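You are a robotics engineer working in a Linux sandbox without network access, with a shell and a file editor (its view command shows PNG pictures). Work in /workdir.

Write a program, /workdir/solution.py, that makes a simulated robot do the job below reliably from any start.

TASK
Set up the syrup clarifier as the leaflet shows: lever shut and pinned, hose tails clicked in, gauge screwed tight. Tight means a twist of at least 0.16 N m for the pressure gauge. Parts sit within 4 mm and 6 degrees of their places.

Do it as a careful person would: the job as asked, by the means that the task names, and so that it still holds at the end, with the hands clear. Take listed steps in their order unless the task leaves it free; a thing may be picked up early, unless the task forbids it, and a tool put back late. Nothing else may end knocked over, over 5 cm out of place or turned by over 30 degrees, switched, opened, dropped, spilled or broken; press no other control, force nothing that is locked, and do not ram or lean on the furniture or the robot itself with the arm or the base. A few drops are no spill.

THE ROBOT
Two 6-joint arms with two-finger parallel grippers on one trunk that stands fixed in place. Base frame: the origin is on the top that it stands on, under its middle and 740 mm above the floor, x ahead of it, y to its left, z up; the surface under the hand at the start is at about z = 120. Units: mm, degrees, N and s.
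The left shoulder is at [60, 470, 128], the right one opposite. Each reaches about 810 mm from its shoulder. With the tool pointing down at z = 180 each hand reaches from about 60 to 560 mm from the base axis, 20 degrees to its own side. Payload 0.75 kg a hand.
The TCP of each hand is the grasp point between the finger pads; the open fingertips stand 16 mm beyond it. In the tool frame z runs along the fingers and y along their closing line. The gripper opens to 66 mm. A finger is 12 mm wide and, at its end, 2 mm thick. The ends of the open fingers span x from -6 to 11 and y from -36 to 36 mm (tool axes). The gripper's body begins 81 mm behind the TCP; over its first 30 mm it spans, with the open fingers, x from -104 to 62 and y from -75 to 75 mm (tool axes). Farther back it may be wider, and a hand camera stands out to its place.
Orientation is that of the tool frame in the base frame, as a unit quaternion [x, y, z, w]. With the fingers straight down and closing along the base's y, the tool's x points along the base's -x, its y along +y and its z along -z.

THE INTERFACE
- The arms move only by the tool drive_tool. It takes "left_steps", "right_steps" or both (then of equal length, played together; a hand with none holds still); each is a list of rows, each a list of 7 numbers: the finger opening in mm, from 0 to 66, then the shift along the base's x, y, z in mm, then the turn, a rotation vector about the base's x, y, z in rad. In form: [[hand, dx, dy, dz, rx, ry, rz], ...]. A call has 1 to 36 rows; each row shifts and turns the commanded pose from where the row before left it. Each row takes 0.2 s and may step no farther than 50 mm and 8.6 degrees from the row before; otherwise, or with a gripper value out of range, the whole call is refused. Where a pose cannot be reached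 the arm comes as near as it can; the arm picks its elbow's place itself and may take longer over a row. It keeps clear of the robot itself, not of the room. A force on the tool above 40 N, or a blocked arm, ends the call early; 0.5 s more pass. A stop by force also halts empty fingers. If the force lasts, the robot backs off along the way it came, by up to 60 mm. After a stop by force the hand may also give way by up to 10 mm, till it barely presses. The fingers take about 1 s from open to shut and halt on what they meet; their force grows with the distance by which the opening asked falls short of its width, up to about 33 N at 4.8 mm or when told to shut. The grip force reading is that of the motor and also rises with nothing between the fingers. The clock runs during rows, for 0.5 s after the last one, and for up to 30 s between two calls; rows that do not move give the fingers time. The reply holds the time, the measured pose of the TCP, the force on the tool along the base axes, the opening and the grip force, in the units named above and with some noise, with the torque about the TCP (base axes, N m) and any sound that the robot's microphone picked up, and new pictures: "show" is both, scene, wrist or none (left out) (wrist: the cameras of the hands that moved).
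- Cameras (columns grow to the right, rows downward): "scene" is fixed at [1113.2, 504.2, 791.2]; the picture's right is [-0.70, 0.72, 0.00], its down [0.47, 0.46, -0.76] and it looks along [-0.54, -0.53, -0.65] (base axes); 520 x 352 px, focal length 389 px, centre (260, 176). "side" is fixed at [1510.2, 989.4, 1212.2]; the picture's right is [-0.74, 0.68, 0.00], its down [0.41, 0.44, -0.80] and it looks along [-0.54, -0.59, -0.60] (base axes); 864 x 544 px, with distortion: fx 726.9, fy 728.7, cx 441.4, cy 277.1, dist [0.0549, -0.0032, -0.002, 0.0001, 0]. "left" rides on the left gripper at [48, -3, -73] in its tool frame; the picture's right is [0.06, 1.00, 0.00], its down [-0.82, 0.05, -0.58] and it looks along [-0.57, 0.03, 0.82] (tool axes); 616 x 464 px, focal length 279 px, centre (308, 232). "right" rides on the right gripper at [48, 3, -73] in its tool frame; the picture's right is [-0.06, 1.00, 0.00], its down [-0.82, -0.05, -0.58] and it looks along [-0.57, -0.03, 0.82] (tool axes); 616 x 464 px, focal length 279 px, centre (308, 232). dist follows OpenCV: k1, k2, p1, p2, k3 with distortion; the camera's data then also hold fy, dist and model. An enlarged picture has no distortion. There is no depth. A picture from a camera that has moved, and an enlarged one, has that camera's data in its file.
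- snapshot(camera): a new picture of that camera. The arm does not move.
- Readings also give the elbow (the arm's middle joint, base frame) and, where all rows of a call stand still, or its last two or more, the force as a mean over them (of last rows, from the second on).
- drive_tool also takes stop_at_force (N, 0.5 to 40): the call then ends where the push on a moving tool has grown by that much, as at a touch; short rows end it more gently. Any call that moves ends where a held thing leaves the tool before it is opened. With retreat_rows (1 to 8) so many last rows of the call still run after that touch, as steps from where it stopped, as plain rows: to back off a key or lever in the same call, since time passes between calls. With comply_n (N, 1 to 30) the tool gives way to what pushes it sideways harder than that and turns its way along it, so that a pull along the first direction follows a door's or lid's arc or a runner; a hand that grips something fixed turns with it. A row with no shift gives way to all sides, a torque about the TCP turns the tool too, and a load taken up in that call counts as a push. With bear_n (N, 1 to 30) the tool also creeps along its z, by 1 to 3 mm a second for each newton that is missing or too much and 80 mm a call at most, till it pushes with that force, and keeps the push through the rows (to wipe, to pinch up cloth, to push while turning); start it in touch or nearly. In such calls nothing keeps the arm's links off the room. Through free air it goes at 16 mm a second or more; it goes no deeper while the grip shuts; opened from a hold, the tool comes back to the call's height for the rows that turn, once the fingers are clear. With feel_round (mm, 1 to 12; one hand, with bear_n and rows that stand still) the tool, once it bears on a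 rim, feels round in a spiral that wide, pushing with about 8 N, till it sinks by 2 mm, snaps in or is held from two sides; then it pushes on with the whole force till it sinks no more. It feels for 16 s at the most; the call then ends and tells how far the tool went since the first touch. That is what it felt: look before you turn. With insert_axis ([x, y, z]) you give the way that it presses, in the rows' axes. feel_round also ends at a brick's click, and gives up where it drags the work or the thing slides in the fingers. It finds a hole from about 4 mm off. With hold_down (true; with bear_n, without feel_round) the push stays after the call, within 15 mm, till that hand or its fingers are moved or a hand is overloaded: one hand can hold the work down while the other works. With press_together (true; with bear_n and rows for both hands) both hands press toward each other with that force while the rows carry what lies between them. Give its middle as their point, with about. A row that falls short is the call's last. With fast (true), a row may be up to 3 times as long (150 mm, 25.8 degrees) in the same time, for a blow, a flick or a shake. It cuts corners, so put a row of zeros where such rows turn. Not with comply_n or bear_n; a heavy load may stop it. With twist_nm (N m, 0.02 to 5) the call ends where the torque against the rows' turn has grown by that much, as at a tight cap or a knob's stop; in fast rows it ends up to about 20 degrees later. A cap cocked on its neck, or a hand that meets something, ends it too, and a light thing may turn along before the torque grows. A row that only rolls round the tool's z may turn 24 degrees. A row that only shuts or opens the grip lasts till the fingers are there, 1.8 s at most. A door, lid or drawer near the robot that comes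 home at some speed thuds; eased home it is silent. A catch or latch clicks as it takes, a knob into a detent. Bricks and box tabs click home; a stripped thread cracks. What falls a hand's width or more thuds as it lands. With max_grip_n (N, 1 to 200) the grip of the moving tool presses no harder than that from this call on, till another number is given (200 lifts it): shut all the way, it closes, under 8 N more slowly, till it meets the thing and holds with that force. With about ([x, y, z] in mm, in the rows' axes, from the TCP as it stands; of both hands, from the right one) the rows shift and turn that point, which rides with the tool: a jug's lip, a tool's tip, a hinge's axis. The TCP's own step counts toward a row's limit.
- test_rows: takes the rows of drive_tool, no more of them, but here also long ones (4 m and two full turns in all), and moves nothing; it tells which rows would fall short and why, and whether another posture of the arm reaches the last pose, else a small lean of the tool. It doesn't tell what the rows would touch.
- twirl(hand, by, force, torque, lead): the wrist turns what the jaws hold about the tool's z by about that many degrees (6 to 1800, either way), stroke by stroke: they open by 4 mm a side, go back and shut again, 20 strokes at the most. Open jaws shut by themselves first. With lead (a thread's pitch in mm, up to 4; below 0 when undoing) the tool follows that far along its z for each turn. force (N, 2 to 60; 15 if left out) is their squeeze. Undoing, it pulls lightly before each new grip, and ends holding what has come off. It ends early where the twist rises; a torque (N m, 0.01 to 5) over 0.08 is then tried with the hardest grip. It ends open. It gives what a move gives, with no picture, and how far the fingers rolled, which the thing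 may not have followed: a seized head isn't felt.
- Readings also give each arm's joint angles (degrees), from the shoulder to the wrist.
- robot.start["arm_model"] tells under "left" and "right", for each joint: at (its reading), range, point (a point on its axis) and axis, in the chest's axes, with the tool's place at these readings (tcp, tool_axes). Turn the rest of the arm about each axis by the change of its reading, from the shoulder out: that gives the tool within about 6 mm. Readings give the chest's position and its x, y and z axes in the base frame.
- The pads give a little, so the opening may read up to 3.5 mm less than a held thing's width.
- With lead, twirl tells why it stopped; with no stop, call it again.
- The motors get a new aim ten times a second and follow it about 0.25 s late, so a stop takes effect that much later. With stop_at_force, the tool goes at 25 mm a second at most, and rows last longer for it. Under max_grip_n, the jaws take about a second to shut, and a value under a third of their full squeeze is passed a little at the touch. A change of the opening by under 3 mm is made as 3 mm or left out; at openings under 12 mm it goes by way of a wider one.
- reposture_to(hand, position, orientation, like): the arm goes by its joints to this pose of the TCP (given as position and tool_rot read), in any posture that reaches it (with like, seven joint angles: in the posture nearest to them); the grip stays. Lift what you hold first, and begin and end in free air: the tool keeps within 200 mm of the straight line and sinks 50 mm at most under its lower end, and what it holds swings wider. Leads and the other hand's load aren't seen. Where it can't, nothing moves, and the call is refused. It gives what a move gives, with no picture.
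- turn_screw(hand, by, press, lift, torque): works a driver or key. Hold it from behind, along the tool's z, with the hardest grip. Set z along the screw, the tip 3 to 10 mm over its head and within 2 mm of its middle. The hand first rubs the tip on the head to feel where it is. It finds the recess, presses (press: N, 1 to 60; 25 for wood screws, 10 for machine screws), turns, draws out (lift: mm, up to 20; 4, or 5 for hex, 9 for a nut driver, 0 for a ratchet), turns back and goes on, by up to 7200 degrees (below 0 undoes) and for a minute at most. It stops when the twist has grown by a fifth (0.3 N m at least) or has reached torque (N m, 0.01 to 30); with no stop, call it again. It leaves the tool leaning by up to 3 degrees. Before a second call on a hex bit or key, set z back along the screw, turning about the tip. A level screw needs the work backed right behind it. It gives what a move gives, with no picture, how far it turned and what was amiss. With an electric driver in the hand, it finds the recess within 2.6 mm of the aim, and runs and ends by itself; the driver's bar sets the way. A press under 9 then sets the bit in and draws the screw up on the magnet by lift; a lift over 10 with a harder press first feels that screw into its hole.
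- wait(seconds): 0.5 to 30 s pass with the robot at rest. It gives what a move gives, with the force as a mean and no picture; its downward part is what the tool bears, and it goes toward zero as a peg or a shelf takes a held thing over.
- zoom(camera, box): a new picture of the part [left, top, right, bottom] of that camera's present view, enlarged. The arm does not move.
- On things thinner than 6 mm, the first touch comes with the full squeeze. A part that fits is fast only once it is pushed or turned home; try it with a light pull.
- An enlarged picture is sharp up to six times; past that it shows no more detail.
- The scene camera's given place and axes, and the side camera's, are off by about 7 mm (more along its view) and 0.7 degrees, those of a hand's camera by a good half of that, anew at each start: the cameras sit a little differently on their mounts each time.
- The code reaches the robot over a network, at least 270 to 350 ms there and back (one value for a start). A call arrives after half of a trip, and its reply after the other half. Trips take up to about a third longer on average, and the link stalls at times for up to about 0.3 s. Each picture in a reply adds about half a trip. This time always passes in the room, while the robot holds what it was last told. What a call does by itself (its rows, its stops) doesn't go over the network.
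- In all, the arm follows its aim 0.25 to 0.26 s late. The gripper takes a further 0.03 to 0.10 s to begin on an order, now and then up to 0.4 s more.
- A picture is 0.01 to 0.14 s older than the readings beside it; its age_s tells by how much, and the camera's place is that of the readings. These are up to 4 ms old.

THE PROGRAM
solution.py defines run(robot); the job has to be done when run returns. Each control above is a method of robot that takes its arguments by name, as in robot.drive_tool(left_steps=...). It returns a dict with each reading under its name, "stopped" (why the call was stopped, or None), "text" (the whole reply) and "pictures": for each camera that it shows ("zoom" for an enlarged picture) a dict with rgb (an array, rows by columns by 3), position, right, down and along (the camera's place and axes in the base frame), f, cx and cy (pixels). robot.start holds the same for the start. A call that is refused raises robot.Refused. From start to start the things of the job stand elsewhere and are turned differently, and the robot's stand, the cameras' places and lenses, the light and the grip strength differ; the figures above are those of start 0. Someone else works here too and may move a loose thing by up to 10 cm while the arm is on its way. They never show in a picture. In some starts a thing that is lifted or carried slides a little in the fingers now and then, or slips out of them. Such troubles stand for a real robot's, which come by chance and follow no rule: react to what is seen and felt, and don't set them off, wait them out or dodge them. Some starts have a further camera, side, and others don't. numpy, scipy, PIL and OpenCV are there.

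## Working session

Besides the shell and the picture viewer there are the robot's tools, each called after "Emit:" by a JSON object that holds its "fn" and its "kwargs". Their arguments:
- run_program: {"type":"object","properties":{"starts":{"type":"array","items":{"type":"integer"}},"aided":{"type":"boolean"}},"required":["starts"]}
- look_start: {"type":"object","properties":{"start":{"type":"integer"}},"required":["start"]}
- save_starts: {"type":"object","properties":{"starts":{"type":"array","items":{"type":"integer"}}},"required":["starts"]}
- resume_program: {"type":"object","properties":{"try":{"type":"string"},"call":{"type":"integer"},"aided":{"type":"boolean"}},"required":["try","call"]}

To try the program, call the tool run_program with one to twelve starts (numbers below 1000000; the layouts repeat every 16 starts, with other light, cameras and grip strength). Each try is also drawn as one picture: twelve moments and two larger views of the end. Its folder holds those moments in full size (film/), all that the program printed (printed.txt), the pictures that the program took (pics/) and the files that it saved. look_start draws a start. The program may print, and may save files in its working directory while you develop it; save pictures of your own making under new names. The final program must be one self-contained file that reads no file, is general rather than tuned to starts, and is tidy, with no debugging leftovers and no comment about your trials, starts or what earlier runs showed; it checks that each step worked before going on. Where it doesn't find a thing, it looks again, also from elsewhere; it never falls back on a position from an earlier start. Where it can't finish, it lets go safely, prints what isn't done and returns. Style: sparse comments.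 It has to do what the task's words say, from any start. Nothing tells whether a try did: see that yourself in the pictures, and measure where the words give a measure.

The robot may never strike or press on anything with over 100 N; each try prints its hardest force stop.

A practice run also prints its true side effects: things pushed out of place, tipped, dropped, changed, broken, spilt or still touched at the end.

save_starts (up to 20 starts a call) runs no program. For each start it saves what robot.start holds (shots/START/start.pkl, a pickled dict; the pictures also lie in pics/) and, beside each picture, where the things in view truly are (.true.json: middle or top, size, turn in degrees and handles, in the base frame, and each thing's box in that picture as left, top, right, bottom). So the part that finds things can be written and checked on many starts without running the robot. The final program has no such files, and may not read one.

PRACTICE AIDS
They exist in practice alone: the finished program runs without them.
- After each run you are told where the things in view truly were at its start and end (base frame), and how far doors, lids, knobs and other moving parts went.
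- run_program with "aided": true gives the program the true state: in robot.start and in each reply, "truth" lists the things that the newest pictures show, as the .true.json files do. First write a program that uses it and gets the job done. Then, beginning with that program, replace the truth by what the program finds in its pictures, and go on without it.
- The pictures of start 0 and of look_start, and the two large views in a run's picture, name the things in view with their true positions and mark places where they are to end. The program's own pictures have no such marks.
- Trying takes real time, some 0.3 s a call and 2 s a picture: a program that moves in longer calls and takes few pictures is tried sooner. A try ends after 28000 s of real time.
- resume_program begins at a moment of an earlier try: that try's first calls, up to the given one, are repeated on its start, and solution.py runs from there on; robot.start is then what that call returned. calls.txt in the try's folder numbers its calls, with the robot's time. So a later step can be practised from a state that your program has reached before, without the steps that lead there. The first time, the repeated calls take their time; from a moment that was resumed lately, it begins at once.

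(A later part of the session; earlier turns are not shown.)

Emit:
{"fn": "run_program", "kwargs": {"starts": [60,61,62,63,64,65,66,67,68,69,73,75]}}

```text
start 60: the program ran to its end; ended at 1731 s after 869 calls; force stops 0; side effects: none; picture: runs/036_start60/film.png
truly, at the start (base frame, mm): syrup clarifier middle [527.0, 21.0, 71.0], turned 76.0 degrees; filter pad middle [534.0, -181.0, 80.0], turned 94.0 degrees; hollow frame middle [546.0, -348.0, 80.0], turned 94.0 degrees; filter pad middle [537.0, -214.0, 80.0], turned 94.0 degrees; ribbed plate middle [549.0, -381.0, 80.0], turned 94.0 degrees; filter pad middle [539.0, -248.0, 80.0], turned 94.0 degrees; hollow frame middle [544.0, -315.0, 80.0], turned 94.0 degrees; filter pad middle [541.0, -281.0, 80.0], turned 94.0 degrees; end plate middle [551.0, -415.0, 80.0], turned 94.0 degrees; drip pan middle [514.0, 300.0, 31.0], turned 87.0 degrees; lock pin middle [595.0, 235.0, 21.0], turned -143.0 degrees; hose tail middle [553.0, 393.0, 53.0], turned 87.0 degrees; hose tail middle [503.0, 396.0, 53.0], turned 87.0 degrees; pressure gauge middle [444.0, 399.0, 65.0], turned 87.0 degrees; lamp battery middle [320.0, -720.0, 141.0], turned 94.0 degrees; lamp battery middle [320.0, -800.0, 141.0], turned 97.0 degrees
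truly, at the end (base frame, mm): syrup clarifier middle [489.0, 1.0, 71.0], turned 110.0 degrees; filter pad middle [465.0, 27.0, 91.0], turned 110.0 degrees; hollow frame middle [470.0, 18.0, 91.0], turned 110.0 degrees; filter pad middle [471.0, 8.0, 91.0], turned 110.0 degrees; ribbed plate middle [474.0, 1.0, 91.0], turned 110.0 degrees; filter pad middle [478.0, -5.0, 91.0], turned 110.0 degrees; hollow frame middle [482.0, -14.0, 91.0], turned 110.0 degrees; filter pad middle [483.0, -24.0, 91.0], turned 110.0 degrees; end plate middle [461.0, 36.0, 91.0], turned 109.0 degrees; drip pan middle [493.0, 14.0, 26.0], turned 109.0 degrees; lock pin middle [482.0, 84.0, 136.0], turned 161.0 degrees; hose tail middle [538.0, -25.0, 154.0], turned 142.0 degrees; hose tail middle [444.0, -59.0, 154.0], turned -70.0 degrees; pressure gauge middle [509.0, -91.0, 163.0], turned -52.0 degrees; lamp battery middle [320.0, -720.0, 141.0], turned 94.0 degrees; kitchen scale tare button middle [115.0, -694.0, 139.0], slid to -0.0 (shut 0.0, open 2.0)
truly, parts that move: kitchen scale tare button slides from 0 (shut) to 2 (open) mm: -0 at the start, -0 to -0 on the way, -0 at the end; cam lever turns from 0 (shut) to 120 (open) degrees: 0 at the start, 0 to 120 on the way, 119.6 at the end
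While clicking the red tail in: the red tail has not clicked in.

start 61: the program ran to its end; ended at 1760 s after 893 calls; force stops 0; side effects: none; picture: runs/036_start61/film.png
truly, at the start (base frame, mm): syrup clarifier middle [541.0, 54.0, 71.0], turned 93.0 degrees; filter pad middle [528.0, -131.0, 80.0], turned 86.0 degrees; hollow frame middle [516.0, -298.0, 80.0], turned 86.0 degrees; filter pad middle [525.0, -164.0, 80.0], turned 86.0 degrees; ribbed plate middle [514.0, -331.0, 80.0], turned 86.0 degrees; filter pad middle [523.0, -197.0, 80.0], turned 86.0 degrees; hollow frame middle [518.0, -264.0, 80.0], turned 86.0 degrees; filter pad middle [521.0, -231.0, 80.0], turned 86.0 degrees; end plate middle [511.0, -364.0, 80.0], turned 86.0 degrees; drip pan middle [604.0, 236.0, 29.0], turned -96.0 degrees; lock pin middle [645.0, 345.0, 8.0], turned 170.0 degrees; hose tail middle [557.0, 392.0, 53.0], turned 94.0 degrees; hose tail middle [507.0, 388.0, 53.0], turned 94.0 degrees; pressure gauge middle [447.0, 383.0, 65.0], turned 94.0 degrees; lamp battery middle [320.0, -670.0, 141.0], turned 94.0 degrees; lamp battery middle [320.0, -750.0, 141.0], turned 97.0 degrees
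truly, at the end (base frame, mm): syrup clarifier middle [492.0, 54.0, 71.0], turned 126.0 degrees; filter pad middle [464.0, 74.0, 91.0], turned 126.0 degrees; hollow frame middle [469.0, 65.0, 91.0], turned 126.0 degrees; filter pad middle [474.0, 56.0, 91.0], turned 126.0 degrees; ribbed plate middle [478.0, 50.0, 91.0], turned 126.0 degrees; filter pad middle [483.0, 45.0, 91.0], turned 126.0 degrees; hollow frame middle [490.0, 38.0, 91.0], turned 126.0 degrees; filter pad middle [494.0, 28.0, 91.0], turned 126.0 degrees; end plate middle [456.0, 80.0, 91.0], turned 125.0 degrees; drip pan middle [492.0, 69.0, 26.0], turned 127.0 degrees; lock pin middle [465.0, 132.0, 136.0], turned 146.0 degrees; hose tail middle [547.0, 43.0, 154.0], turned 132.0 degrees; hose tail middle [466.0, -16.0, 154.0], turned -41.0 degrees; pressure gauge middle [537.0, -29.0, 163.0], turned 84.0 degrees; lamp battery middle [320.0, -670.0, 141.0], turned 94.0 degrees; lamp battery middle [320.0, -750.0, 141.0], turned 97.0 degrees
truly, parts that move: cam lever turns from 0 (shut) to 120 (open) degrees: 0 at the start, 0 to 120 on the way, 119.9 at the end

start 62: the program ran to its end; ended at 1643 s after 835 calls; force stops 0; side effects: none; picture: runs/036_start62/film.png
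truly, at the start (base frame, mm): syrup clarifier middle [461.0, -36.0, 71.0], turned 103.0 degrees; filter pad middle [510.0, -227.0, 80.0], turned 90.0 degrees; hollow frame middle [510.0, -394.0, 80.0], turned 90.0 degrees; filter pad middle [510.0, -260.0, 80.0], turned 90.0 degrees; ribbed plate middle [510.0, -428.0, 80.0], turned 90.0 degrees; filter pad middle [510.0, -294.0, 80.0], turned 90.0 degrees; hollow frame middle [510.0, -361.0, 80.0], turned 90.0 degrees; filter pad middle [510.0, -327.0, 80.0], turned 90.0 degrees; end plate middle [510.0, -461.0, 80.0], turned 90.0 degrees; drip pan middle [505.0, 250.0, 31.0], turned 86.0 degrees; lock pin middle [449.0, 199.0, 21.0], turned -105.0 degrees; hose tail middle [545.0, 342.0, 53.0], turned 86.0 degrees; hose tail middle [495.0, 346.0, 53.0], turned 86.0 degrees; pressure gauge middle [435.0, 350.0, 65.0], turned 86.0 degrees; cam lever middle [419.0, 57.0, 103.0], turned to 0.0 degrees (shut 0.0, open 120.0); clarifier leaflet middle [186.0, 15.0, 133.0], turned 93.0 degrees
truly, at the end (base frame, mm): syrup clarifier middle [408.0, 2.0, 71.0], turned 109.0 degrees; filter pad middle [386.0, 30.0, 91.0], turned 108.0 degrees; hollow frame middle [390.0, 19.0, 91.0], turned 108.0 degrees; filter pad middle [392.0, 10.0, 91.0], turned 108.0 degrees; ribbed plate middle [393.0, 3.0, 91.0], turned 108.0 degrees; filter pad middle [397.0, -4.0, 91.0], turned 108.0 degrees; hollow frame middle [401.0, -13.0, 91.0], turned 109.0 degrees; filter pad middle [403.0, -23.0, 91.0], turned 109.0 degrees; end plate middle [382.0, 38.0, 91.0], turned 107.0 degrees; drip pan middle [411.0, 17.0, 26.0], turned 109.0 degrees; lock pin middle [405.0, 85.0, 136.0], turned -66.0 degrees; hose tail middle [457.0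, -25.0, 154.0], turned 114.0 degrees; hose tail middle [362.0, -56.0, 154.0], turned -63.0 degrees; pressure gauge middle [426.0, -90.0, 163.0], turned -95.0 degrees; clarifier plate rack middle [508.0, -345.0, 48.0], turned 90.0 degrees; lamp battery middle [270.0, -770.0, 141.0], turned 94.0 degrees
truly, parts that move: cam lever turns from 0 (shut) to 120 (open) degrees: 0 at the start, 0 to 120 on the way, 120 at the end

start 63: the program ran to its end; ended at 1850 s after 937 calls; force stops 0; side effects: none; picture: runs/036_start63/film.png
truly, at the start (base frame, mm): syrup clarifier middle [557.0, -43.0, 71.0], turned 24.0 degrees; filter pad middle [536.0, -227.0, 80.0], turned 93.0 degrees; hollow frame middle [544.0, -394.0, 80.0], turned 93.0 degrees; filter pad middle [537.0, -260.0, 80.0], turned 93.0 degrees; ribbed plate middle [545.0, -428.0, 80.0], turned 93.0 degrees; filter pad middle [539.0, -294.0, 80.0], turned 93.0 degrees; hollow frame middle [542.0, -361.0, 80.0], turned 93.0 degrees; filter pad middle [540.0, -327.0, 80.0], turned 93.0 degrees; end plate middle [547.0, -461.0, 80.0], turned 93.0 degrees; drip pan middle [645.0, 151.0, 30.0], turned -85.0 degrees; lock pin middle [502.0, 323.0, 19.0], turned 114.0 degrees; hose tail middle [556.0, 297.0, 53.0], turned 95.0 degrees; hose tail middle [506.0, 293.0, 53.0], turned 95.0 degrees; pressure gauge middle [446.0, 288.0, 65.0], turned 95.0 degrees; lamp battery middle [320.0, -770.0, 141.0], turned 94.0 degrees; lamp battery middle [320.0, -850.0, 141.0], turned 97.0 degrees
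truly, at the end (base frame, mm): syrup clarifier middle [435.0, 0.0, 71.0], turned 104.0 degrees; filter pad middle [416.0, 29.0, 91.0], turned 103.0 degrees; hollow frame middle [419.0, 19.0, 91.0], turned 104.0 degrees; filter pad middle [421.0, 9.0, 91.0], turned 104.0 degrees; ribbed plate middle [420.0, 2.0, 91.0], turned 104.0 degrees; filter pad middle [424.0, -5.0, 91.0], turned 104.0 degrees; hollow frame middle [427.0, -14.0, 91.0], turned 104.0 degrees; filter pad middle [429.0, -24.0, 91.0], turned 104.0 degrees; end plate middle [411.0, 38.0, 91.0], turned 103.0 degrees; drip pan middle [440.0, 13.0, 26.0], turned 103.0 degrees; lock pin middle [438.0, 84.0, 136.0], turned 60.0 degrees; hose tail middle [481.0, -30.0, 154.0], turned 141.0 degrees; hose tail middle [384.0, -55.0, 154.0], turned 153.0 degrees; pressure gauge middle [445.0, -93.0, 163.0], turned 111.0 degrees; lamp battery middle [320.0, -770.0, 141.0], turned 94.0 degrees; clarifier plate rack middle [539.0, -346.0, 48.0], turned 92.0 degrees
truly, parts that move: cam lever turns from 0 (shut) to 120 (open) degrees: 0 at the start, 0 to 120 on the way, 119.6 at the end
While hanging the plates: the frame 5 has slipped out of the fingers.
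While hanging the plates: the fingers missed the frame 5.
While hanging the plates: the end 7 has slipped out of the fingers.

start 64: the program ran to its end; ended at 1795 s after 910 calls; force stops 0; side effects: none; picture: runs/036_start64/film.png
truly, at the start (base frame, mm): syrup clarifier middle [540.0, 5.0, 71.0], turned 90.0 degrees; filter pad middle [560.0, -177.0, 80.0], turned 90.0 degrees; hollow frame middle [560.0, -344.0, 80.0], turned 90.0 degrees; filter pad middle [560.0, -210.0, 80.0], turned 90.0 degrees; ribbed plate middle [560.0, -378.0, 80.0], turned 90.0 degrees; filter pad middle [560.0, -244.0, 80.0], turned 90.0 degrees; hollow frame middle [560.0, -311.0, 80.0], turned 90.0 degrees; filter pad middle [560.0, -277.0, 80.0], turned 90.0 degrees; end plate middle [560.0, -411.0, 80.0], turned 90.0 degrees; drip pan middle [501.0, 220.0, 31.0], turned 44.0 degrees; lock pin middle [622.0, 363.0, 19.0], turned -98.0 degrees; hose tail middle [602.0, 332.0, 53.0], turned 75.0 degrees; hose tail middle [553.0, 345.0, 53.0], turned 75.0 degrees; pressure gauge middle [496.0, 361.0, 65.0], turned 75.0 degrees; lamp battery middle [320.0, -720.0, 141.0], turned 94.0 degrees; lamp battery middle [320.0, -800.0, 141.0], turned 97.0 degrees
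truly, at the end (base frame, mm): syrup clarifier middle [477.0, 0.0, 71.0], turned 108.0 degrees; filter pad middle [456.0, 27.0, 91.0], turned 107.0 degrees; hollow frame middle [460.0, 18.0, 91.0], turned 107.0 degrees; filter pad middle [461.0, 8.0, 91.0], turned 108.0 degrees; ribbed plate middle [462.0, 1.0, 91.0], turned 108.0 degrees; filter pad middle [466.0, -5.0, 91.0], turned 108.0 degrees; hollow frame middle [470.0, -14.0, 91.0], turned 108.0 degrees; filter pad middle [471.0, -25.0, 91.0], turned 108.0 degrees; end plate middle [451.0, 37.0, 91.0], turned 106.0 degrees; drip pan middle [483.0, 14.0, 26.0], turned 105.0 degrees; lock pin middle [475.0, 84.0, 136.0], turned 39.0 degrees; hose tail middle [525.0, -27.0, 154.0], turned 116.0 degrees; hose tail middle [430.0, -57.0, 154.0], turned 99.0 degrees; pressure gauge middle [493.0, -92.0, 163.0], turned -53.0 degrees; lamp battery middle [320.0, -720.0, 141.0], turned 94.0 degrees; lamp battery middle [320.0, -800.0, 141.0], turned 97.0 degrees
truly, parts that move: cam lever turns from 0 (shut) to 120 (open) degrees: 0 at the start, 0 to 120 on the way, 120 at the end
While clicking the red tail in: the red tail has not clicked in.

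start 65: the program ran to its end; ended at 1692 s after 859 calls; force stops 0; side effects: none; picture: runs/036_start65/film.png
truly, at the start (base frame, mm): syrup clarifier middle [536.0, 46.0, 71.0], turned 168.0 degrees; filter pad middle [536.0, -158.0, 80.0], turned 86.0 degrees; hollow frame middle [525.0, -325.0, 80.0], turned 86.0 degrees; filter pad middle [534.0, -191.0, 80.0], turned 86.0 degrees; ribbed plate middle [523.0, -359.0, 80.0], turned 86.0 degrees; filter pad middle [532.0, -225.0, 80.0], turned 86.0 degrees; hollow frame middle [527.0, -292.0, 80.0], turned 86.0 degrees; filter pad middle [530.0, -258.0, 80.0], turned 86.0 degrees; end plate middle [521.0, -392.0, 80.0], turned 86.0 degrees; drip pan middle [537.0, 241.0, 31.0], turned -79.0 degrees; lock pin middle [682.0, 353.0, 12.0], turned 33.0 degrees; hose tail middle [596.0, 349.0, 53.0], turned 92.0 degrees; hose tail middle [546.0, 347.0, 53.0], turned 92.0 degrees; pressure gauge middle [486.0, 345.0, 65.0], turned 92.0 degrees; lamp battery middle [320.0, -720.0, 141.0], turned 94.0 degrees; lamp battery middle [320.0, -800.0, 141.0], turned 97.0 degrees
truly, at the end (base frame, mm): syrup clarifier middle [422.0, 8.0, 71.0], turned 107.0 degrees; filter pad middle [400.0, 36.0, 91.0], turned 106.0 degrees; hollow frame middle [404.0, 26.0, 91.0], turned 107.0 degrees; filter pad middle [405.0, 15.0, 91.0], turned 107.0 degrees; ribbed plate middle [407.0, 9.0, 91.0], turned 107.0 degrees; filter pad middle [410.0, 2.0, 91.0], turned 107.0 degrees; hollow frame middle [414.0, -7.0, 91.0], turned 107.0 degrees; filter pad middle [416.0, -17.0, 91.0], turned 107.0 degrees; end plate middle [396.0, 44.0, 91.0], turned 106.0 degrees; drip pan middle [427.0, 20.0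, 26.0], turned 108.0 degrees; lock pin middle [422.0, 91.0, 136.0], turned 124.0 degrees; hose tail middle [470.0, -20.0, 154.0], turned 127.0 degrees; hose tail middle [375.0, -50.0, 154.0], turned 134.0 degrees; pressure gauge middle [438.0, -84.0, 163.0], turned 125.0 degrees; lamp battery middle [320.0, -720.0, 141.0], turned 94.0 degrees; kitchen scale tare button middle [115.0, -694.0, 139.0], slid to -0.0 (shut 0.0, open 2.0)
truly, parts that move: kitchen scale tare button slides from 0 (shut) to 2 (open) mm: -0 at the start, -0 to -0 on the way, -0 at the end; cam lever turns from 0 (shut) to 120 (open) degrees: 0 at the start, 0 to 120 on the way, 119.9 at the end

start 66: the program ran to its end; ended at 1782 s after 917 calls; force stops 0; side effects: none; picture: runs/036_start66/film.png
truly, at the start (base frame, mm): syrup clarifier middle [497.0, 32.0, 71.0], turned -19.0 degrees; filter pad middle [464.0, -169.0, 80.0], turned 98.0 degrees; hollow frame middle [487.0, -335.0, 80.0], turned 98.0 degrees; filter pad middle [468.0, -203.0, 80.0], turned 98.0 degrees; ribbed plate middle [492.0, -368.0, 80.0], turned 98.0 degrees; filter pad middle [473.0, -236.0, 80.0], turned 98.0 degrees; hollow frame middle [482.0, -302.0, 80.0], turned 98.0 degrees; filter pad middle [478.0, -269.0, 80.0], turned 98.0 degrees; end plate middle [496.0, -402.0, 80.0], turned 98.0 degrees; drip pan middle [459.0, 250.0, 31.0], turned -81.0 degrees; lock pin middle [591.0, 286.0, 14.0], turned 81.0 degrees; hose tail middle [519.0, 331.0, 53.0], turned 86.0 degrees; hose tail middle [469.0, 334.0, 53.0], turned 86.0 degrees; pressure gauge middle [409.0, 339.0, 65.0], turned 86.0 degrees; clarifier leaflet middle [225.0, -56.0, 133.0], turned 93.0 degrees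; clarifier plate rack middle [480.0, -287.0, 48.0], turned 98.0 degrees
truly, at the end (base frame, mm): syrup clarifier middle [437.0, 5.0, 71.0], turned 108.0 degrees; filter pad middle [414.0, 32.0, 91.0], turned 108.0 degrees; hollow frame middle [418.0, 22.0, 91.0], turned 108.0 degrees; filter pad middle [420.0, 12.0, 91.0], turned 108.0 degrees; ribbed plate middle [422.0, 5.0, 91.0], turned 108.0 degrees; filter pad middle [424.0, -1.0, 91.0], turned 108.0 degrees; hollow frame middle [427.0, -11.0, 91.0], turned 108.0 degrees; filter pad middle [431.0, -20.0, 91.0], turned 108.0 degrees; end plate middle [410.0, 41.0, 91.0], turned 107.0 degrees; drip pan middle [442.0, 18.0, 26.0], turned 107.0 degrees; lock pin middle [433.0, 88.0, 136.0], turned 30.0 degrees; hose tail middle [485.0, -22.0, 154.0], turned 128.0 degrees; hose tail middle [390.0, -54.0, 154.0], turned -51.0 degrees; pressure gauge middle [454.0, -87.0, 163.0], turned 95.0 degrees; lamp battery middle [270.0, -720.0, 141.0], turned 94.0 degrees; clarifier plate rack middle [478.0, -288.0, 48.0], turned 97.0 degrees
truly, parts that move: cam lever turns from 0 (shut) to 120 (open) degrees: 0 at the start, 0 to 120 on the way, 119.5 at the end

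start 67: the program ran to its end; ended at 1724 s after 891 calls; force stops 0; side effects: none; picture: runs/036_start67/film.png
truly, at the start (base frame, mm): syrup clarifier middle [540.0, -102.0, 71.0], turned 85.0 degrees; filter pad middle [560.0, -277.0, 80.0], turned 90.0 degrees; hollow frame middle [560.0, -444.0, 80.0], turned 90.0 degrees; filter pad middle [560.0, -310.0, 80.0], turned 90.0 degrees; ribbed plate middle [560.0, -478.0, 80.0], turned 90.0 degrees; filter pad middle [560.0, -344.0, 80.0], turned 90.0 degrees; hollow frame middle [560.0, -411.0, 80.0], turned 90.0 degrees; filter pad middle [560.0, -377.0, 80.0], turned 90.0 degrees; end plate middle [560.0, -511.0, 80.0], turned 90.0 degrees; drip pan middle [650.0, 107.0, 31.0], turned 69.0 degrees; lock pin middle [525.0, 139.0, 19.0], turned 118.0 degrees; hose tail middle [582.0, 248.0, 53.0], turned 85.0 degrees; hose tail middle [532.0, 253.0, 53.0], turned 85.0 degrees; pressure gauge middle [473.0, 258.0, 65.0], turned 85.0 degrees; lamp battery middle [320.0, -820.0, 141.0], turned 94.0 degrees; lamp battery middle [320.0, -900.0, 141.0], turned 97.0 degrees
truly, at the end (base frame, mm): syrup clarifier middle [437.0, -41.0, 71.0], turned 70.0 degrees; filter pad middle [436.0, -6.0, 91.0], turned 69.0 degrees; hollow frame middle [434.0, -15.0, 91.0], turned 69.0 degrees; filter pad middle [430.0, -25.0, 91.0], turned 69.0 degrees; ribbed plate middle [426.0, -31.0, 91.0], turned 69.0 degrees; filter pad middle [424.0, -38.0, 91.0], turned 70.0 degrees; hollow frame middle [420.0, -47.0, 91.0], turned 70.0 degrees; filter pad middle [418.0, -57.0, 91.0], turned 70.0 degrees; end plate middle [439.0, 4.0, 91.0], turned 69.0 degrees; drip pan middle [449.0, -31.0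, 26.0], turned 70.0 degrees; lock pin middle [487.0, 25.0, 136.0], turned -48.0 degrees; hose tail middle [458.0, -92.0, 154.0], turned 75.0 degrees; hose tail middle [364.0, -58.0, 154.0], turned 74.0 degrees; pressure gauge middle [393.0, -124.0, 163.0], turned 103.0 degrees; clarifier plate rack middle [559.0, -395.0, 48.0], turned 90.0 degrees; lamp battery middle [320.0, -820.0, 141.0], turned 94.0 degrees
truly, parts that move: cam lever turns from 0 (shut) to 120 (open) degrees: 0 at the start, 0 to 120 on the way, 119.6 at the end

start 68: the program ran to its end; ended at 1538 s after 807 calls; force stops 0; side effects: none; picture: runs/036_start68/film.png
truly, at the start (base frame, mm): syrup clarifier middle [513.0, -52.0, 71.0], turned 94.0 degrees; filter pad middle [539.0, -233.0, 80.0], turned 96.0 degrees; hollow frame middle [556.0, -399.0, 80.0], turned 96.0 degrees; filter pad middle [542.0, -266.0, 80.0], turned 96.0 degrees; ribbed plate middle [559.0, -433.0, 80.0], turned 96.0 degrees; filter pad middle [546.0, -299.0, 80.0], turned 96.0 degrees; hollow frame middle [553.0, -366.0, 80.0], turned 96.0 degrees; filter pad middle [549.0, -333.0, 80.0], turned 96.0 degrees; end plate middle [563.0, -466.0, 80.0], turned 96.0 degrees; drip pan middle [506.0, 162.0, 31.0], turned -123.0 degrees; lock pin middle [637.0, 345.0, 21.0], turned -139.0 degrees; hose tail middle [595.0, 295.0, 53.0], turned 90.0 degrees; hose tail middle [545.0, 295.0, 53.0], turned 90.0 degrees; pressure gauge middle [485.0, 295.0, 65.0], turned 90.0 degrees; lamp battery middle [320.0, -770.0, 141.0], turned 94.0 degrees; lamp battery middle [320.0, -850.0, 141.0], turned 97.0 degrees
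truly, at the end (base frame, mm): syrup clarifier middle [469.0, -14.0, 71.0], turned 107.0 degrees; filter pad middle [446.0, 14.0, 91.0], turned 106.0 degrees; hollow frame middle [450.0, 3.0, 91.0], turned 107.0 degrees; filter pad middle [452.0, -7.0, 91.0], turned 107.0 degrees; ribbed plate middle [454.0, -13.0, 91.0], turned 107.0 degrees; filter pad middle [457.0, -20.0, 91.0], turned 107.0 degrees; hollow frame middle [459.0, -30.0, 91.0], turned 107.0 degrees; filter pad middle [462.0, -39.0, 91.0], turned 107.0 degrees; end plate middle [444.0, 23.0, 91.0], turned 106.0 degrees; drip pan middle [475.0, 0.0, 26.0], turned 105.0 degrees; lock pin middle [468.0, 68.0, 136.0], turned -129.0 degrees; hose tail middle [517.0, -43.0, 154.0], turned 115.0 degrees; hose tail middle [421.0, -71.0, 154.0], turned 134.0 degrees; pressure gauge middle [484.0, -107.0, 163.0], turned 113.0 degrees; lamp battery middle [320.0, -770.0, 141.0], turned 94.0 degrees; clarifier plate rack middle [550.0, -351.0, 48.0], turned 95.0 degrees
truly, parts that move: cam lever turns from 0 (shut) to 120 (open) degrees: 0 at the start, 0 to 120 on the way, 119.8 at the end

start 69: the program ran to its end; ended at 1859 s after 942 calls; force stops 0; side effects: none; picture: runs/036_start69/film.png
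truly, at the start (base frame, mm): syrup clarifier middle [468.0, 4.0, 71.0], turned 89.0 degrees; filter pad middle [504.0, -180.0, 80.0], turned 87.0 degrees; hollow frame middle [495.0, -348.0, 80.0], turned 87.0 degrees; filter pad middle [502.0, -214.0, 80.0], turned 87.0 degrees; ribbed plate middle [493.0, -381.0, 80.0], turned 87.0 degrees; filter pad middle [500.0, -247.0, 80.0], turned 87.0 degrees; hollow frame middle [497.0, -314.0, 80.0], turned 87.0 degrees; filter pad middle [499.0, -281.0, 80.0], turned 87.0 degrees; end plate middle [491.0, -414.0, 80.0], turned 87.0 degrees; drip pan middle [559.0, 229.0, 30.0], turned 73.0 degrees; lock pin middle [386.0, 269.0, 19.0], turned 163.0 degrees; hose tail middle [481.0, 374.0, 53.0], turned 88.0 degrees; hose tail middle [431.0, 376.0, 53.0], turned 88.0 degrees; pressure gauge middle [371.0, 379.0, 65.0], turned 88.0 degrees; lamp battery middle [270.0, -720.0, 141.0], turned 94.0 degrees; lamp battery middle [270.0, -800.0, 141.0], turned 97.0 degrees
truly, at the end (base frame, mm): syrup clarifier middle [431.0, 11.0, 71.0], turned 107.0 degrees; filter pad middle [410.0, 39.0, 91.0], turned 107.0 degrees; hollow frame middle [413.0, 29.0, 91.0], turned 107.0 degrees; filter pad middle [414.0, 18.0, 91.0], turned 107.0 degrees; ribbed plate middle [416.0, 12.0, 91.0], turned 107.0 degrees; filter pad middle [420.0, 6.0, 91.0], turned 107.0 degrees; hollow frame middle [423.0, -4.0, 91.0], turned 107.0 degrees; filter pad middle [424.0, -14.0, 91.0], turned 107.0 degrees; end plate middle [405.0, 47.0, 91.0], turned 106.0 degrees; drip pan middle [435.0, 23.0, 26.0], turned 107.0 degrees; lock pin middle [430.0, 93.0, 136.0], turned 9.0 degrees; hose tail middle [479.0, -17.0, 154.0], turned -66.0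 degrees; hose tail middle [383.0, -47.0, 154.0], turned -64.0 degrees; pressure gauge middle [446.0, -82.0, 163.0], turned 124.0 degrees; lamp battery middle [270.0, -720.0, 141.0], turned 94.0 degrees; clarifier fittings board middle [442.0, 326.0, 21.0], turned 88.0 degrees
truly, parts that move: cam lever turns from 0 (shut) to 120 (open) degrees: 0 at the start, 0 to 120 on the way, 120 at the end
While hanging the plates: the ribbed 6 has slipped out of the fingers.
While hanging the plates: the fingers missed the ribbed 6.
While hanging the plates: the end 7 has slipped out of the fingers.
While clicking the blue tail in: the blue tail has not clicked in.

start 73: the program ran to its end; ended at 1669 s after 842 calls; force stops 0; side effects: none; picture: runs/036_start73/film.png
truly, at the start (base frame, mm): syrup clarifier middle [534.0, -22.0, 71.0], turned -3.0 degrees; filter pad middle [535.0, -172.0, 80.0], turned 90.0 degrees; hollow frame middle [536.0, -339.0, 80.0], turned 90.0 degrees; filter pad middle [535.0, -205.0, 80.0], turned 90.0 degrees; ribbed plate middle [536.0, -373.0, 80.0], turned 90.0 degrees; filter pad middle [535.0, -239.0, 80.0], turned 90.0 degrees; hollow frame middle [536.0, -306.0, 80.0], turned 90.0 degrees; filter pad middle [536.0, -272.0, 80.0], turned 90.0 degrees; end plate middle [537.0, -406.0, 80.0], turned 90.0 degrees; drip pan middle [500.0, 199.0, 31.0], turned -123.0 degrees; lock pin middle [646.0, 310.0, 21.0], turned -103.0 degrees; hose tail middle [568.0, 343.0, 53.0], turned 90.0 degrees; hose tail middle [518.0, 343.0, 53.0], turned 90.0 degrees; pressure gauge middle [458.0, 343.0, 65.0], turned 90.0 degrees; lamp battery middle [320.0, -720.0, 141.0], turned 94.0 degrees; lamp battery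 middle [320.0, -800.0, 141.0], turned 97.0 degrees
truly, at the end (base frame, mm): syrup clarifier middle [474.0, 14.0, 71.0], turned 108.0 degrees; filter pad middle [450.0, 41.0, 91.0], turned 108.0 degrees; hollow frame middle [455.0, 31.0, 91.0], turned 108.0 degrees; filter pad middle [458.0, 21.0, 91.0], turned 108.0 degrees; ribbed plate middle [459.0, 14.0, 91.0], turned 108.0 degrees; filter pad middle [464.0, 9.0, 91.0], turned 108.0 degrees; hollow frame middle [465.0, -1.0, 91.0], turned 108.0 degrees; filter pad middle [468.0, -11.0, 91.0], turned 108.0 degrees; end plate middle [447.0, 50.0, 91.0], turned 107.0 degrees; drip pan middle [479.0, 27.0, 26.0], turned 107.0 degrees; lock pin middle [470.0, 98.0, 136.0], turned -102.0 degrees; hose tail middle [522.0, -13.0, 154.0], turned 135.0 degrees; hose tail middle [427.0, -45.0, 154.0], turned 145.0 degrees; pressure gauge middle [491.0, -78.0, 163.0], turned 112.0 degrees; lamp battery middle [320.0, -720.0, 141.0], turned 94.0 degrees; lamp battery middle [320.0, -800.0, 141.0], turned 97.0 degrees
truly, parts that move: cam lever turns from 0 (shut) to 120 (open) degrees: 0 at the start, 0 to 120 on the way, 119.6 at the end; kitchen scale tare button slides from 0 (shut) to 2 (open) mm: -0 at the start, -0 to -0 on the way, -0 at the end

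start 75: the program ran to its end; ended at 1728 s after 852 calls; force stops 0; side effects: none; picture: runs/036_start75/film.png
truly, at the start (base frame, mm): syrup clarifier middle [518.0, -18.0, 71.0], turned -172.0 degrees; filter pad middle [545.0, -188.0, 80.0], turned 86.0 degrees; hollow frame middle [532.0, -355.0, 80.0], turned 86.0 degrees; filter pad middle [543.0, -221.0, 80.0], turned 86.0 degrees; ribbed plate middle [530.0, -388.0, 80.0], turned 86.0 degrees; filter pad middle [540.0, -254.0, 80.0], turned 86.0 degrees; hollow frame middle [535.0, -321.0, 80.0], turned 86.0 degrees; filter pad middle [537.0, -288.0, 80.0], turned 86.0 degrees; end plate middle [527.0, -421.0, 80.0], turned 86.0 degrees; drip pan middle [607.0, 174.0, 29.0], turned 90.0 degrees; lock pin middle [445.0, 342.0, 21.0], turned -86.0 degrees; hose tail middle [593.0, 330.0, 53.0], turned 86.0 degrees; hose tail middle [543.0, 334.0, 53.0], turned 86.0 degrees; pressure gauge middle [483.0, 339.0, 65.0], turned 86.0 degrees; lamp battery middle [320.0, -770.0, 141.0], turned 94.0 degrees; lamp battery middle [320.0, -850.0, 141.0], turned 97.0 degrees
truly, at the end (base frame, mm): syrup clarifier middle [491.0, 13.0, 71.0], turned 115.0 degrees; filter pad middle [467.0, 39.0, 91.0], turned 114.0 degrees; hollow frame middle [470.0, 28.0, 91.0], turned 115.0 degrees; filter pad middle [475.0, 19.0, 91.0], turned 115.0 degrees; ribbed plate middle [478.0, 13.0, 91.0], turned 115.0 degrees; filter pad middle [481.0, 7.0, 91.0], turned 115.0 degrees; hollow frame middle [485.0, -3.0, 91.0], turned 115.0 degrees; filter pad middle [490.0, -11.0, 91.0], turned 115.0 degrees; end plate middle [460.0, 46.0, 91.0], turned 114.0 degrees; drip pan middle [494.0, 27.0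, 26.0], turned 114.0 degrees; lock pin middle [478.0, 95.0, 136.0], turned -143.0 degrees; hose tail middle [542.0, -8.0, 154.0], turned 124.0 degrees; hose tail middle [452.0, -50.0, 154.0], turned 123.0 degrees; pressure gauge middle [519.0, -76.0, 163.0], turned 130.0 degrees; lamp battery middle [320.0, -770.0, 141.0], turned 94.0 degrees; clarifier plate rack middle [534.0, -306.0, 48.0], turned 85.0 degrees
truly, parts that move: kitchen scale tare button slides from 0 (shut) to 2 (open) mm: -0 at the start, -0 to -0 on the way, -0 at the end; cam lever turns from 0 (shut) to 120 (open) degrees: 0 at the start, 0 to 120 on the way, 120 at the end
While hanging the plates: the frame 5 has slipped out of the fingers.
```

```bash
cd /workdir; cp -r src src_036; ls runs/036_start63 | head -30; ls runs/036_start63 | wc -l; du -sh runs; df -h . | tail -1; for s in 63 69 75; do echo == $s; grep -n -B14 -A12 TROUBLE runs/036_start$s/trace.txt | grep -v observe | cut -c1-170 | head -120; done
```

```text
blue724left.png
blue724right.png
blue727left.png
blue727right.png
blue735left.png
blue735right.png
blue745left.png
blue745right.png
calls.txt
ck_0.pkl
ck_1.pkl
ck_10.pkl
ck_2.pkl
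ck_3.pkl
ck_4.pkl
ck_5.pkl
ck_6.pkl
ck_7.pkl
ck_8.pkl
ck_9.pkl
end_7a509.png
end_7b533.png
film
film.png
frame_4a231.png
frame_4b255.png
frame_5a414.png
frame_5b438.png
gauge763left.png
gauge763right.png
104
5.9G	runs
/dev/vda        252G  8.1G   74G  10% /
== 63
300-  shoved [ 1.06  0.63 -1.34  0.26  0.02 -0.05] [ 3.1 10.7 -0.3]
301-     lower [ 0.19  1.25 20.18] 0.54 [-0.2  1.9  2.1]
302-     lower [-0.07  0.97 12.66] 0.38 [-0.4 -1.7  1.2]
303-     lower [-0.02  0.82  6.34] 1.42 [-0.6 -0.5  1.7]
304-     lower [-0.04  0.66  2.53] 2.52 [-0.3  1.2  5.5]
305-hung pad 1 38.0 1 2.53 [ 0.65 -0.13  1.53 -0.29  0.24  0.53]
307-refit pad 1 0.93 [ 2.1  -0.71 -0.21 -0.15 -0.3  -0.19]
308-plan frame 5 1.3 tilts 40.0 40.52 grip [ -0.   -25.4   23.01] [ 0.   -0.64 -0.77] to [423.78  25.26 159.6 ]
309-   travel right False [-0.7   1.32  2.26]
311-refit frame 5 0.93 [ 0.22  0.32 -0.01  0.02 -0.07  0.06]
312-take frame 5 15.2 16 [-1.29 -0.35 -0.01  0.02 -0.36  0.12]
313-   call 370 drive_tool {} stopped in row 7 (right hand): the held thing left the tool; the commanded pose is now the measured one
314:TROUBLE hanging the plates Trouble('the frame 5 has slipped out of the fingers') 370 
315-   travel left True [ 0.96 -0.71 -0.01]
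316-   anchored [-0.6   0.78  0.7 ]
317-   travel right True [ 1.19 -0.5  -1.55]
318-   anchored [-1.1  -0.18 -1.78]
322-   travel left False [ 0.23  0.7  -1.37]
323-   travel right False [1.   0.34 0.62]
324-refit frame 5 0.6 [-4.65  1.09 -0.22  0.3  -1.56  0.39]
325-plan frame 5 1.16 tilts 41.88 43.02 grip [ -0.   -24.77  22.66] [ 0.   -0.68 -0.74] to [422.09  25.22 159.6 ]
326-   travel right False [-0.56 -0.46 -0.3 ]
327-refit frame 5 0.17 [ 0.14  0.08 -0.16  0.31  0.35  0.25]
328-refit frame 5 0.62 [-11.09   5.89 -13.39   8.29   3.58  -2.02]
329-take frame 5 0.0 16 [-4.72 10.31 -6.99 -0.67 -1.09 -0.26]
330:TROUBLE hanging the plates Trouble('the fingers missed the frame 5') 392 
331-   travel left False [0.18 0.68 1.29]
332-   travel right False [1.24 0.52 0.87]
336-   travel left False [ 0.21  1.8  -0.81]
337-   travel right False [0.42 1.15 0.12]
338-refit frame 5 0.53 [ 9.57 -3.44  2.57 -7.9  -1.65  2.23]
339-plan frame 5 1.2 tilts 38.92 40.52 grip [ -0.   -25.4   23.01] [ 0.   -0.64 -0.77] to [422.05  25.42 159.6 ]
340-   travel right False [-0.06  0.57  0.83]
341-refit frame 5 0.2 [ 0.25  0.03 -0.08  0.08  0.05  0.03]
342-refit frame 5 0.65 [ 5.63 -2.5  -4.85  8.36  0.13 -1.34]
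--
387-  shoved [ 0.26 -0.3  -2.79  0.31 -0.19 -0.26] [ 3.1  6.8 -2.1]
388-     lower [ 0.06  1.31 18.2 ] -1.43 [2.  3.5 1.1]
389-     lower [ 0.46  0.83 11.6 ] -0.67 [0.  1.1 1.9]
390-     lower [-0.27  2.38  6.2 ] 1.28 [-1.4  1.1  6.9]
391-     lower [-0.44  2.97  5.84] 5.81 [-2.7  1.5 11.8]
392-hung pad 0 58.0 1 5.84 [ 2.98 -0.34  4.84 -0.69 -0.14  0.64]
394-refit pad 0 0.75 [-1.54 -0.67  0.29  0.08 -1.27 -0.12]
395-plan end 7 1.11 tilts 37.5 38.02 grip [-0.    2.96 23.32] [ 0.   -0.61 -0.79] to [420.65  35.54 159.6 ]
396-   travel right False [-0.4   0.35  0.15]
398-refit end 7 0.87 [ 0.35 -0.35 -0.02 -0.03 -0.06  0.08]
399-take end 7 13.7 14 [-2.2   0.47  0.41 -0.2  -0.47 -0.09]
400-   call 481 drive_tool {} stopped in row 1 (right hand): the held thing left the tool; the commanded pose is now the measured one
401:TROUBLE hanging the plates Trouble('the end 7 has slipped out of the fingers') 481 
402-   travel left True [-0.45 -1.41  0.57]
403-   anchored [-1.14 -0.28  0.32]
404-   travel right True [ 1.2  -0.69 -1.02]
405-   anchored [-0.68 -0.57  0.09]
409-   travel left False [-0.27  0.97 -1.01]
410-   travel right False [-0.24 -1.04  0.27]
411-refit end 7 0.5 [ -5.4   10.57 -14.24   6.25   1.75   1.61]
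412-   travel right False [-0.08 -0.15  0.26]
413-refit end 7 0.85 [ 4.89  2.21 -0.24  0.3   0.05  0.33]
== 69
203-  shoved [-1.46  0.35 -2.13  0.09 -0.18 -0.23] [ 3.4 11.8  0. ]
204-     lower [ 0.31 -1.09 17.66] -1.97 [-2.2 -3.5  0. ]
205-     lower [ 1.2  -0.97 12.42] 0.15 [1.  1.3 2.4]
206-     lower [ 1.69 -0.54  6.1 ] 1.17 [-0.2  1.2  2.8]
207-     lower [1.92 0.06 2.13] 2.11 [0.7 0.9 4.6]
208-hung pad 2 24.0 1 2.13 [-0.53 -1.84  1.13 -0.19  0.02 -0.48]
210-refit pad 2 0.99 [ 0.88 -1.08  0.09 -0.14 -0.52 -0.1 ]
211-plan ribbed 6 0.5 tilts 32.5 33.02 grip [-0.   30.64 23.87] [ 0.   -0.54 -0.84] to [410.37  22.43 159.6 ]
212-   travel right False [-2.92 -0.34 -0.83]
214-refit ribbed 6 0.95 [ 0.06  0.11  0.02 -0.05  0.01 -0.02]
215-take ribbed 6 9.2 10 [ 0.29 -0.1   0.86  0.2   0.04  0.14]
216-   call 272 drive_tool {} stopped in row 7 (right hand): the held thing left the tool; the commanded pose is now the measured one
217:TROUBLE hanging the plates Trouble('the ribbed 6 has slipped out of the fingers') 272 
218-   travel left True [-0.52 -2.71 -0.08]
219-   anchored [-1.76  0.69 -0.29]
220-   travel right True [ 0.79  0.76 -2.36]
221-   anchored [-0.52 -0.01 -0.46]
225-   travel left False [ 0.49  2.53 -0.41]
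226-   travel right False [-1.22  1.37 -0.53]
227-refit ribbed 6 0.63 [-7.56  8.36 -9.36  0.29  1.23  0.9 ]
228-plan ribbed 6 0.46 tilts 31.61 33.02 grip [-0.   30.64 23.87] [ 0.   -0.54 -0.84] to [409.83  20.6  159.6 ]
229-   travel right False [1.25 1.64 3.18]
230-refit ribbed 6 0.32 [ 0.81  0.04 -0.07 -0.65  0.75  1.93]
231-refit ribbed 6 0.77 [-3.51 -0.95 -4.3  -4.25 -0.58 -1.79]
232-take ribbed 6 0.0 10 [-0.86  2.09 -0.37 -0.21  0.01 -0.09]
233:TROUBLE hanging the plates Trouble('the fingers missed the ribbed 6') 295 
234-   travel left False [-1.96 -1.23  1.23]
235-   travel right False [-0.02 -0.84 -1.94]
239-   travel left False [-0.88  1.17  1.25]
240-   travel right False [-2.21 -1.52 -2.32]
241-refit ribbed 6 0.61 [ 4.4  -9.5   1.85  0.39 -1.75 -1.38]
242-plan ribbed 6 0.46 tilts 35.48 33.02 grip [-0.   30.64 23.87] [ 0.   -0.54 -0.84] to [409.97  20.58 159.6 ]
243-   travel right False [1.79 0.45 0.34]
244-refit ribbed 6 0.35 [-1.25  0.1  -0.35 -0.51 -0.77  2.02]
245-refit ribbed 6 0.89 [  6.21   1.63 -14.47   3.72   0.91   1.17]
--
338-  shoved [ 0.23 -0.88  0.23 -0.2  -0.16 -0.48] [ 2.7  8.8 -0.5]
339-     lower [ 0.55  2.15 18.02] -1.68 [0.  0.6 2.1]
340-     lower [ 0.34  2.7  13.23] 0.91 [-0.9 -0.6  0.4]
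341-     lower [-0.59  2.06  5.66] 0.72 [0.  1.  1.7]
342-     lower [-0.56  2.33  2.09] 2.05 [1.1 1.5 2.6]
343-hung pad 0 58.0 1 2.09 [ 2.39 -0.17  1.09 -0.3   0.09  0.37]
345-refit pad 0 0.98 [ 1.65 -0.22 -0.02  0.06 -0.3   0.36]
346-plan end 7 1.14 tilts 37.5 38.02 grip [-0.    2.96 23.32] [ 0.   -0.61 -0.79] to [401.04  50.8  159.6 ]
347-   travel right False [-0.04 -3.06 -0.63]
349-refit end 7 0.99 [ 0.38 -0.27 -0.05 -0.11  0.05  0.08]
350-take end 7 13.7 14 [-1.35  0.81  0.3  -0.12 -0.15  0.17]
351-   call 459 drive_tool {} stopped in row 7 (right hand): the held thing left the tool; the commanded pose is now the measured one
352:TROUBLE hanging the plates Trouble('the end 7 has slipped out of the fingers') 459 
353-   travel left True [-0.77  0.52  2.05]
354-   anchored [-1.26  0.93  1.56]
355-   travel right True [-1.   -0.05 -3.37]
356-   anchored [-1.79 -0.13  0.1 ]
360-   travel left False [-0.36  0.18 -3.6 ]
361-   travel right False [-0.82 -1.66 -0.67]
362-refit end 7 0.64 [-5.25 12.11 -8.11  3.98 -0.87 -0.6 ]
363-plan end 7 0.81 tilts 40.82 45.52 grip [-0.    4.84 22.29] [ 0.   -0.71 -0.71] to [400.49  49.17 159.6 ]
364-   travel right False [ 0.36 -0.01  0.64]
--
564-refit blue 0.73 [ 0.38  0.07 -0.7   0.44  1.23  0.02]
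565-  in [-0.51  0.19 -6.6 ] 1.58
566-  push 6 [-0.49  0.06  1.21 -0.11  0.18 -0.07] [ 3.7 -3.3  3.1] []
567-  push 11 [-0.61  0.27  1.    0.3   0.15 -0.04] [ 4.5 -8.6  6.5] []
568-  push 16 [-0.85 -0.15 -0.23  0.12  0.18 -0.01] [ 2.9 -4.9 10. ] []
569-  push 20 [-1.22  0.08 -2.24  0.3   0.24 -0.23] [ 0.4 -2.2 13.4] []
570-  push 24 [-1.19  0.01 -3.47  0.23  0.37 -0.2 ] [ 0.1 -0.1 15.7] []
571-  push 28 [-1.31  0.1  -3.67  0.24  0.49 -0.08] [ 1.7 -3.3 19.4] []
572-  push 31 [-1.36  0.01 -3.87  0.24  0.49 -0.09] [ 2.2 -3.3 23.9] []
573-  push 34 [-1.36  0.   -3.97  0.24  0.49 -0.09] [ 2.5 -1.  28.4] []
574-   seat left 0.51 [-2.73 -1.4   1.02  0.32  0.2  -0.03] 0.85 [0.71 1.52 0.51]
575-   seat right 0.58 [ 0.45 -0.35  0.53 -0.08  0.16  0.17] 0.64 [ 0.04  0.09 -0.03]
576-refit blue 0.77 [-1.64  0.13  2.63  0.15 -0.17  0.35]
577-seated blue [ 0.37  0.02  1.09 -0.18 -0.37  0.38] []
578:TROUBLE clicking the blue tail in Trouble('the blue tail has not clicked in') 719 
579-   travel left False [0.36 0.09 1.3 ]
580-   travel right False [0.11 0.58 0.94]
584-plan blue 0.45 tilts 40.0 40.0 grip [-5.03  0.   21.94] [ 0.64  0.   -0.77] to [380.51 -51.   141.8 ]
585-   travel right False [ 0.69  0.2  -1.06]
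586-   travel left False [ 0.48 -0.37  0.9 ]
590-refit blue 0.41 [-0.14  0.32 -0.01  0.04 -0.01  0.  ]
== 75
277-  shoved [-0.11  0.97  2.25  0.05 -0.54 -0.42] [ 3.8  8.6 -0.3]
278-     lower [-0.09  0.92 25.74] 6.07 [0.2 0.7 2.3]
279-     lower [-0.69  1.59 18.36] 6.05 [-0.2  1.6  2.1]
280-     lower [-0.57  1.09 11.2 ] 6.24 [0.6 1.3 2. ]
281-     lower [-0.51  1.63  5.49] 5.46 [0.7 0.1 2.1]
282-hung pad 1 53.0 1 5.49 [ 1.69 -0.25  4.49 -0.27 -0.3   0.06]
284-refit pad 1 0.94 [ 1.78  0.08  0.02 -0.01 -0.    0.09]
285-plan frame 5 1.21 tilts 57.5 58.02 grip [ -0.   -21.39  20.05] [ 0.   -0.84 -0.54] to [460.01  48.03 159.6 ]
286-   travel right False [ 2.22  4.5  -3.51]
288-refit frame 5 0.97 [ 0.12  0.42 -0.08 -0.13  0.06 -0.06]
289-take frame 5 15.1 16 [-2.13  0.32  0.03  0.03 -0.36  0.27]
290-   call 361 drive_tool {} stopped in row 1 (right hand): the held thing left the tool; the commanded pose is now the measured one
291:TROUBLE hanging the plates Trouble('the frame 5 has slipped out of the fingers') 361 
292-   travel left True [ 2.07 -2.05  3.68]
293-   anchored [-1.19  0.48  1.05]
294-   travel right True [ 0.03  1.62 -2.55]
295-   anchored [-0.69  1.04 -1.06]
299-   travel left False [ 1.51  1.91 -2.19]
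300-   travel right False [-0.5  -0.31 -2.15]
301-refit frame 5 0.49 [-3.12  8.81 -9.76  2.39 -2.75 -0.  ]
302-   travel right False [ 1.81 -0.91 -0.28]
303-refit frame 5 0.88 [ 0.65 -0.93  0.33 -2.11 -1.21 -0.65]
```

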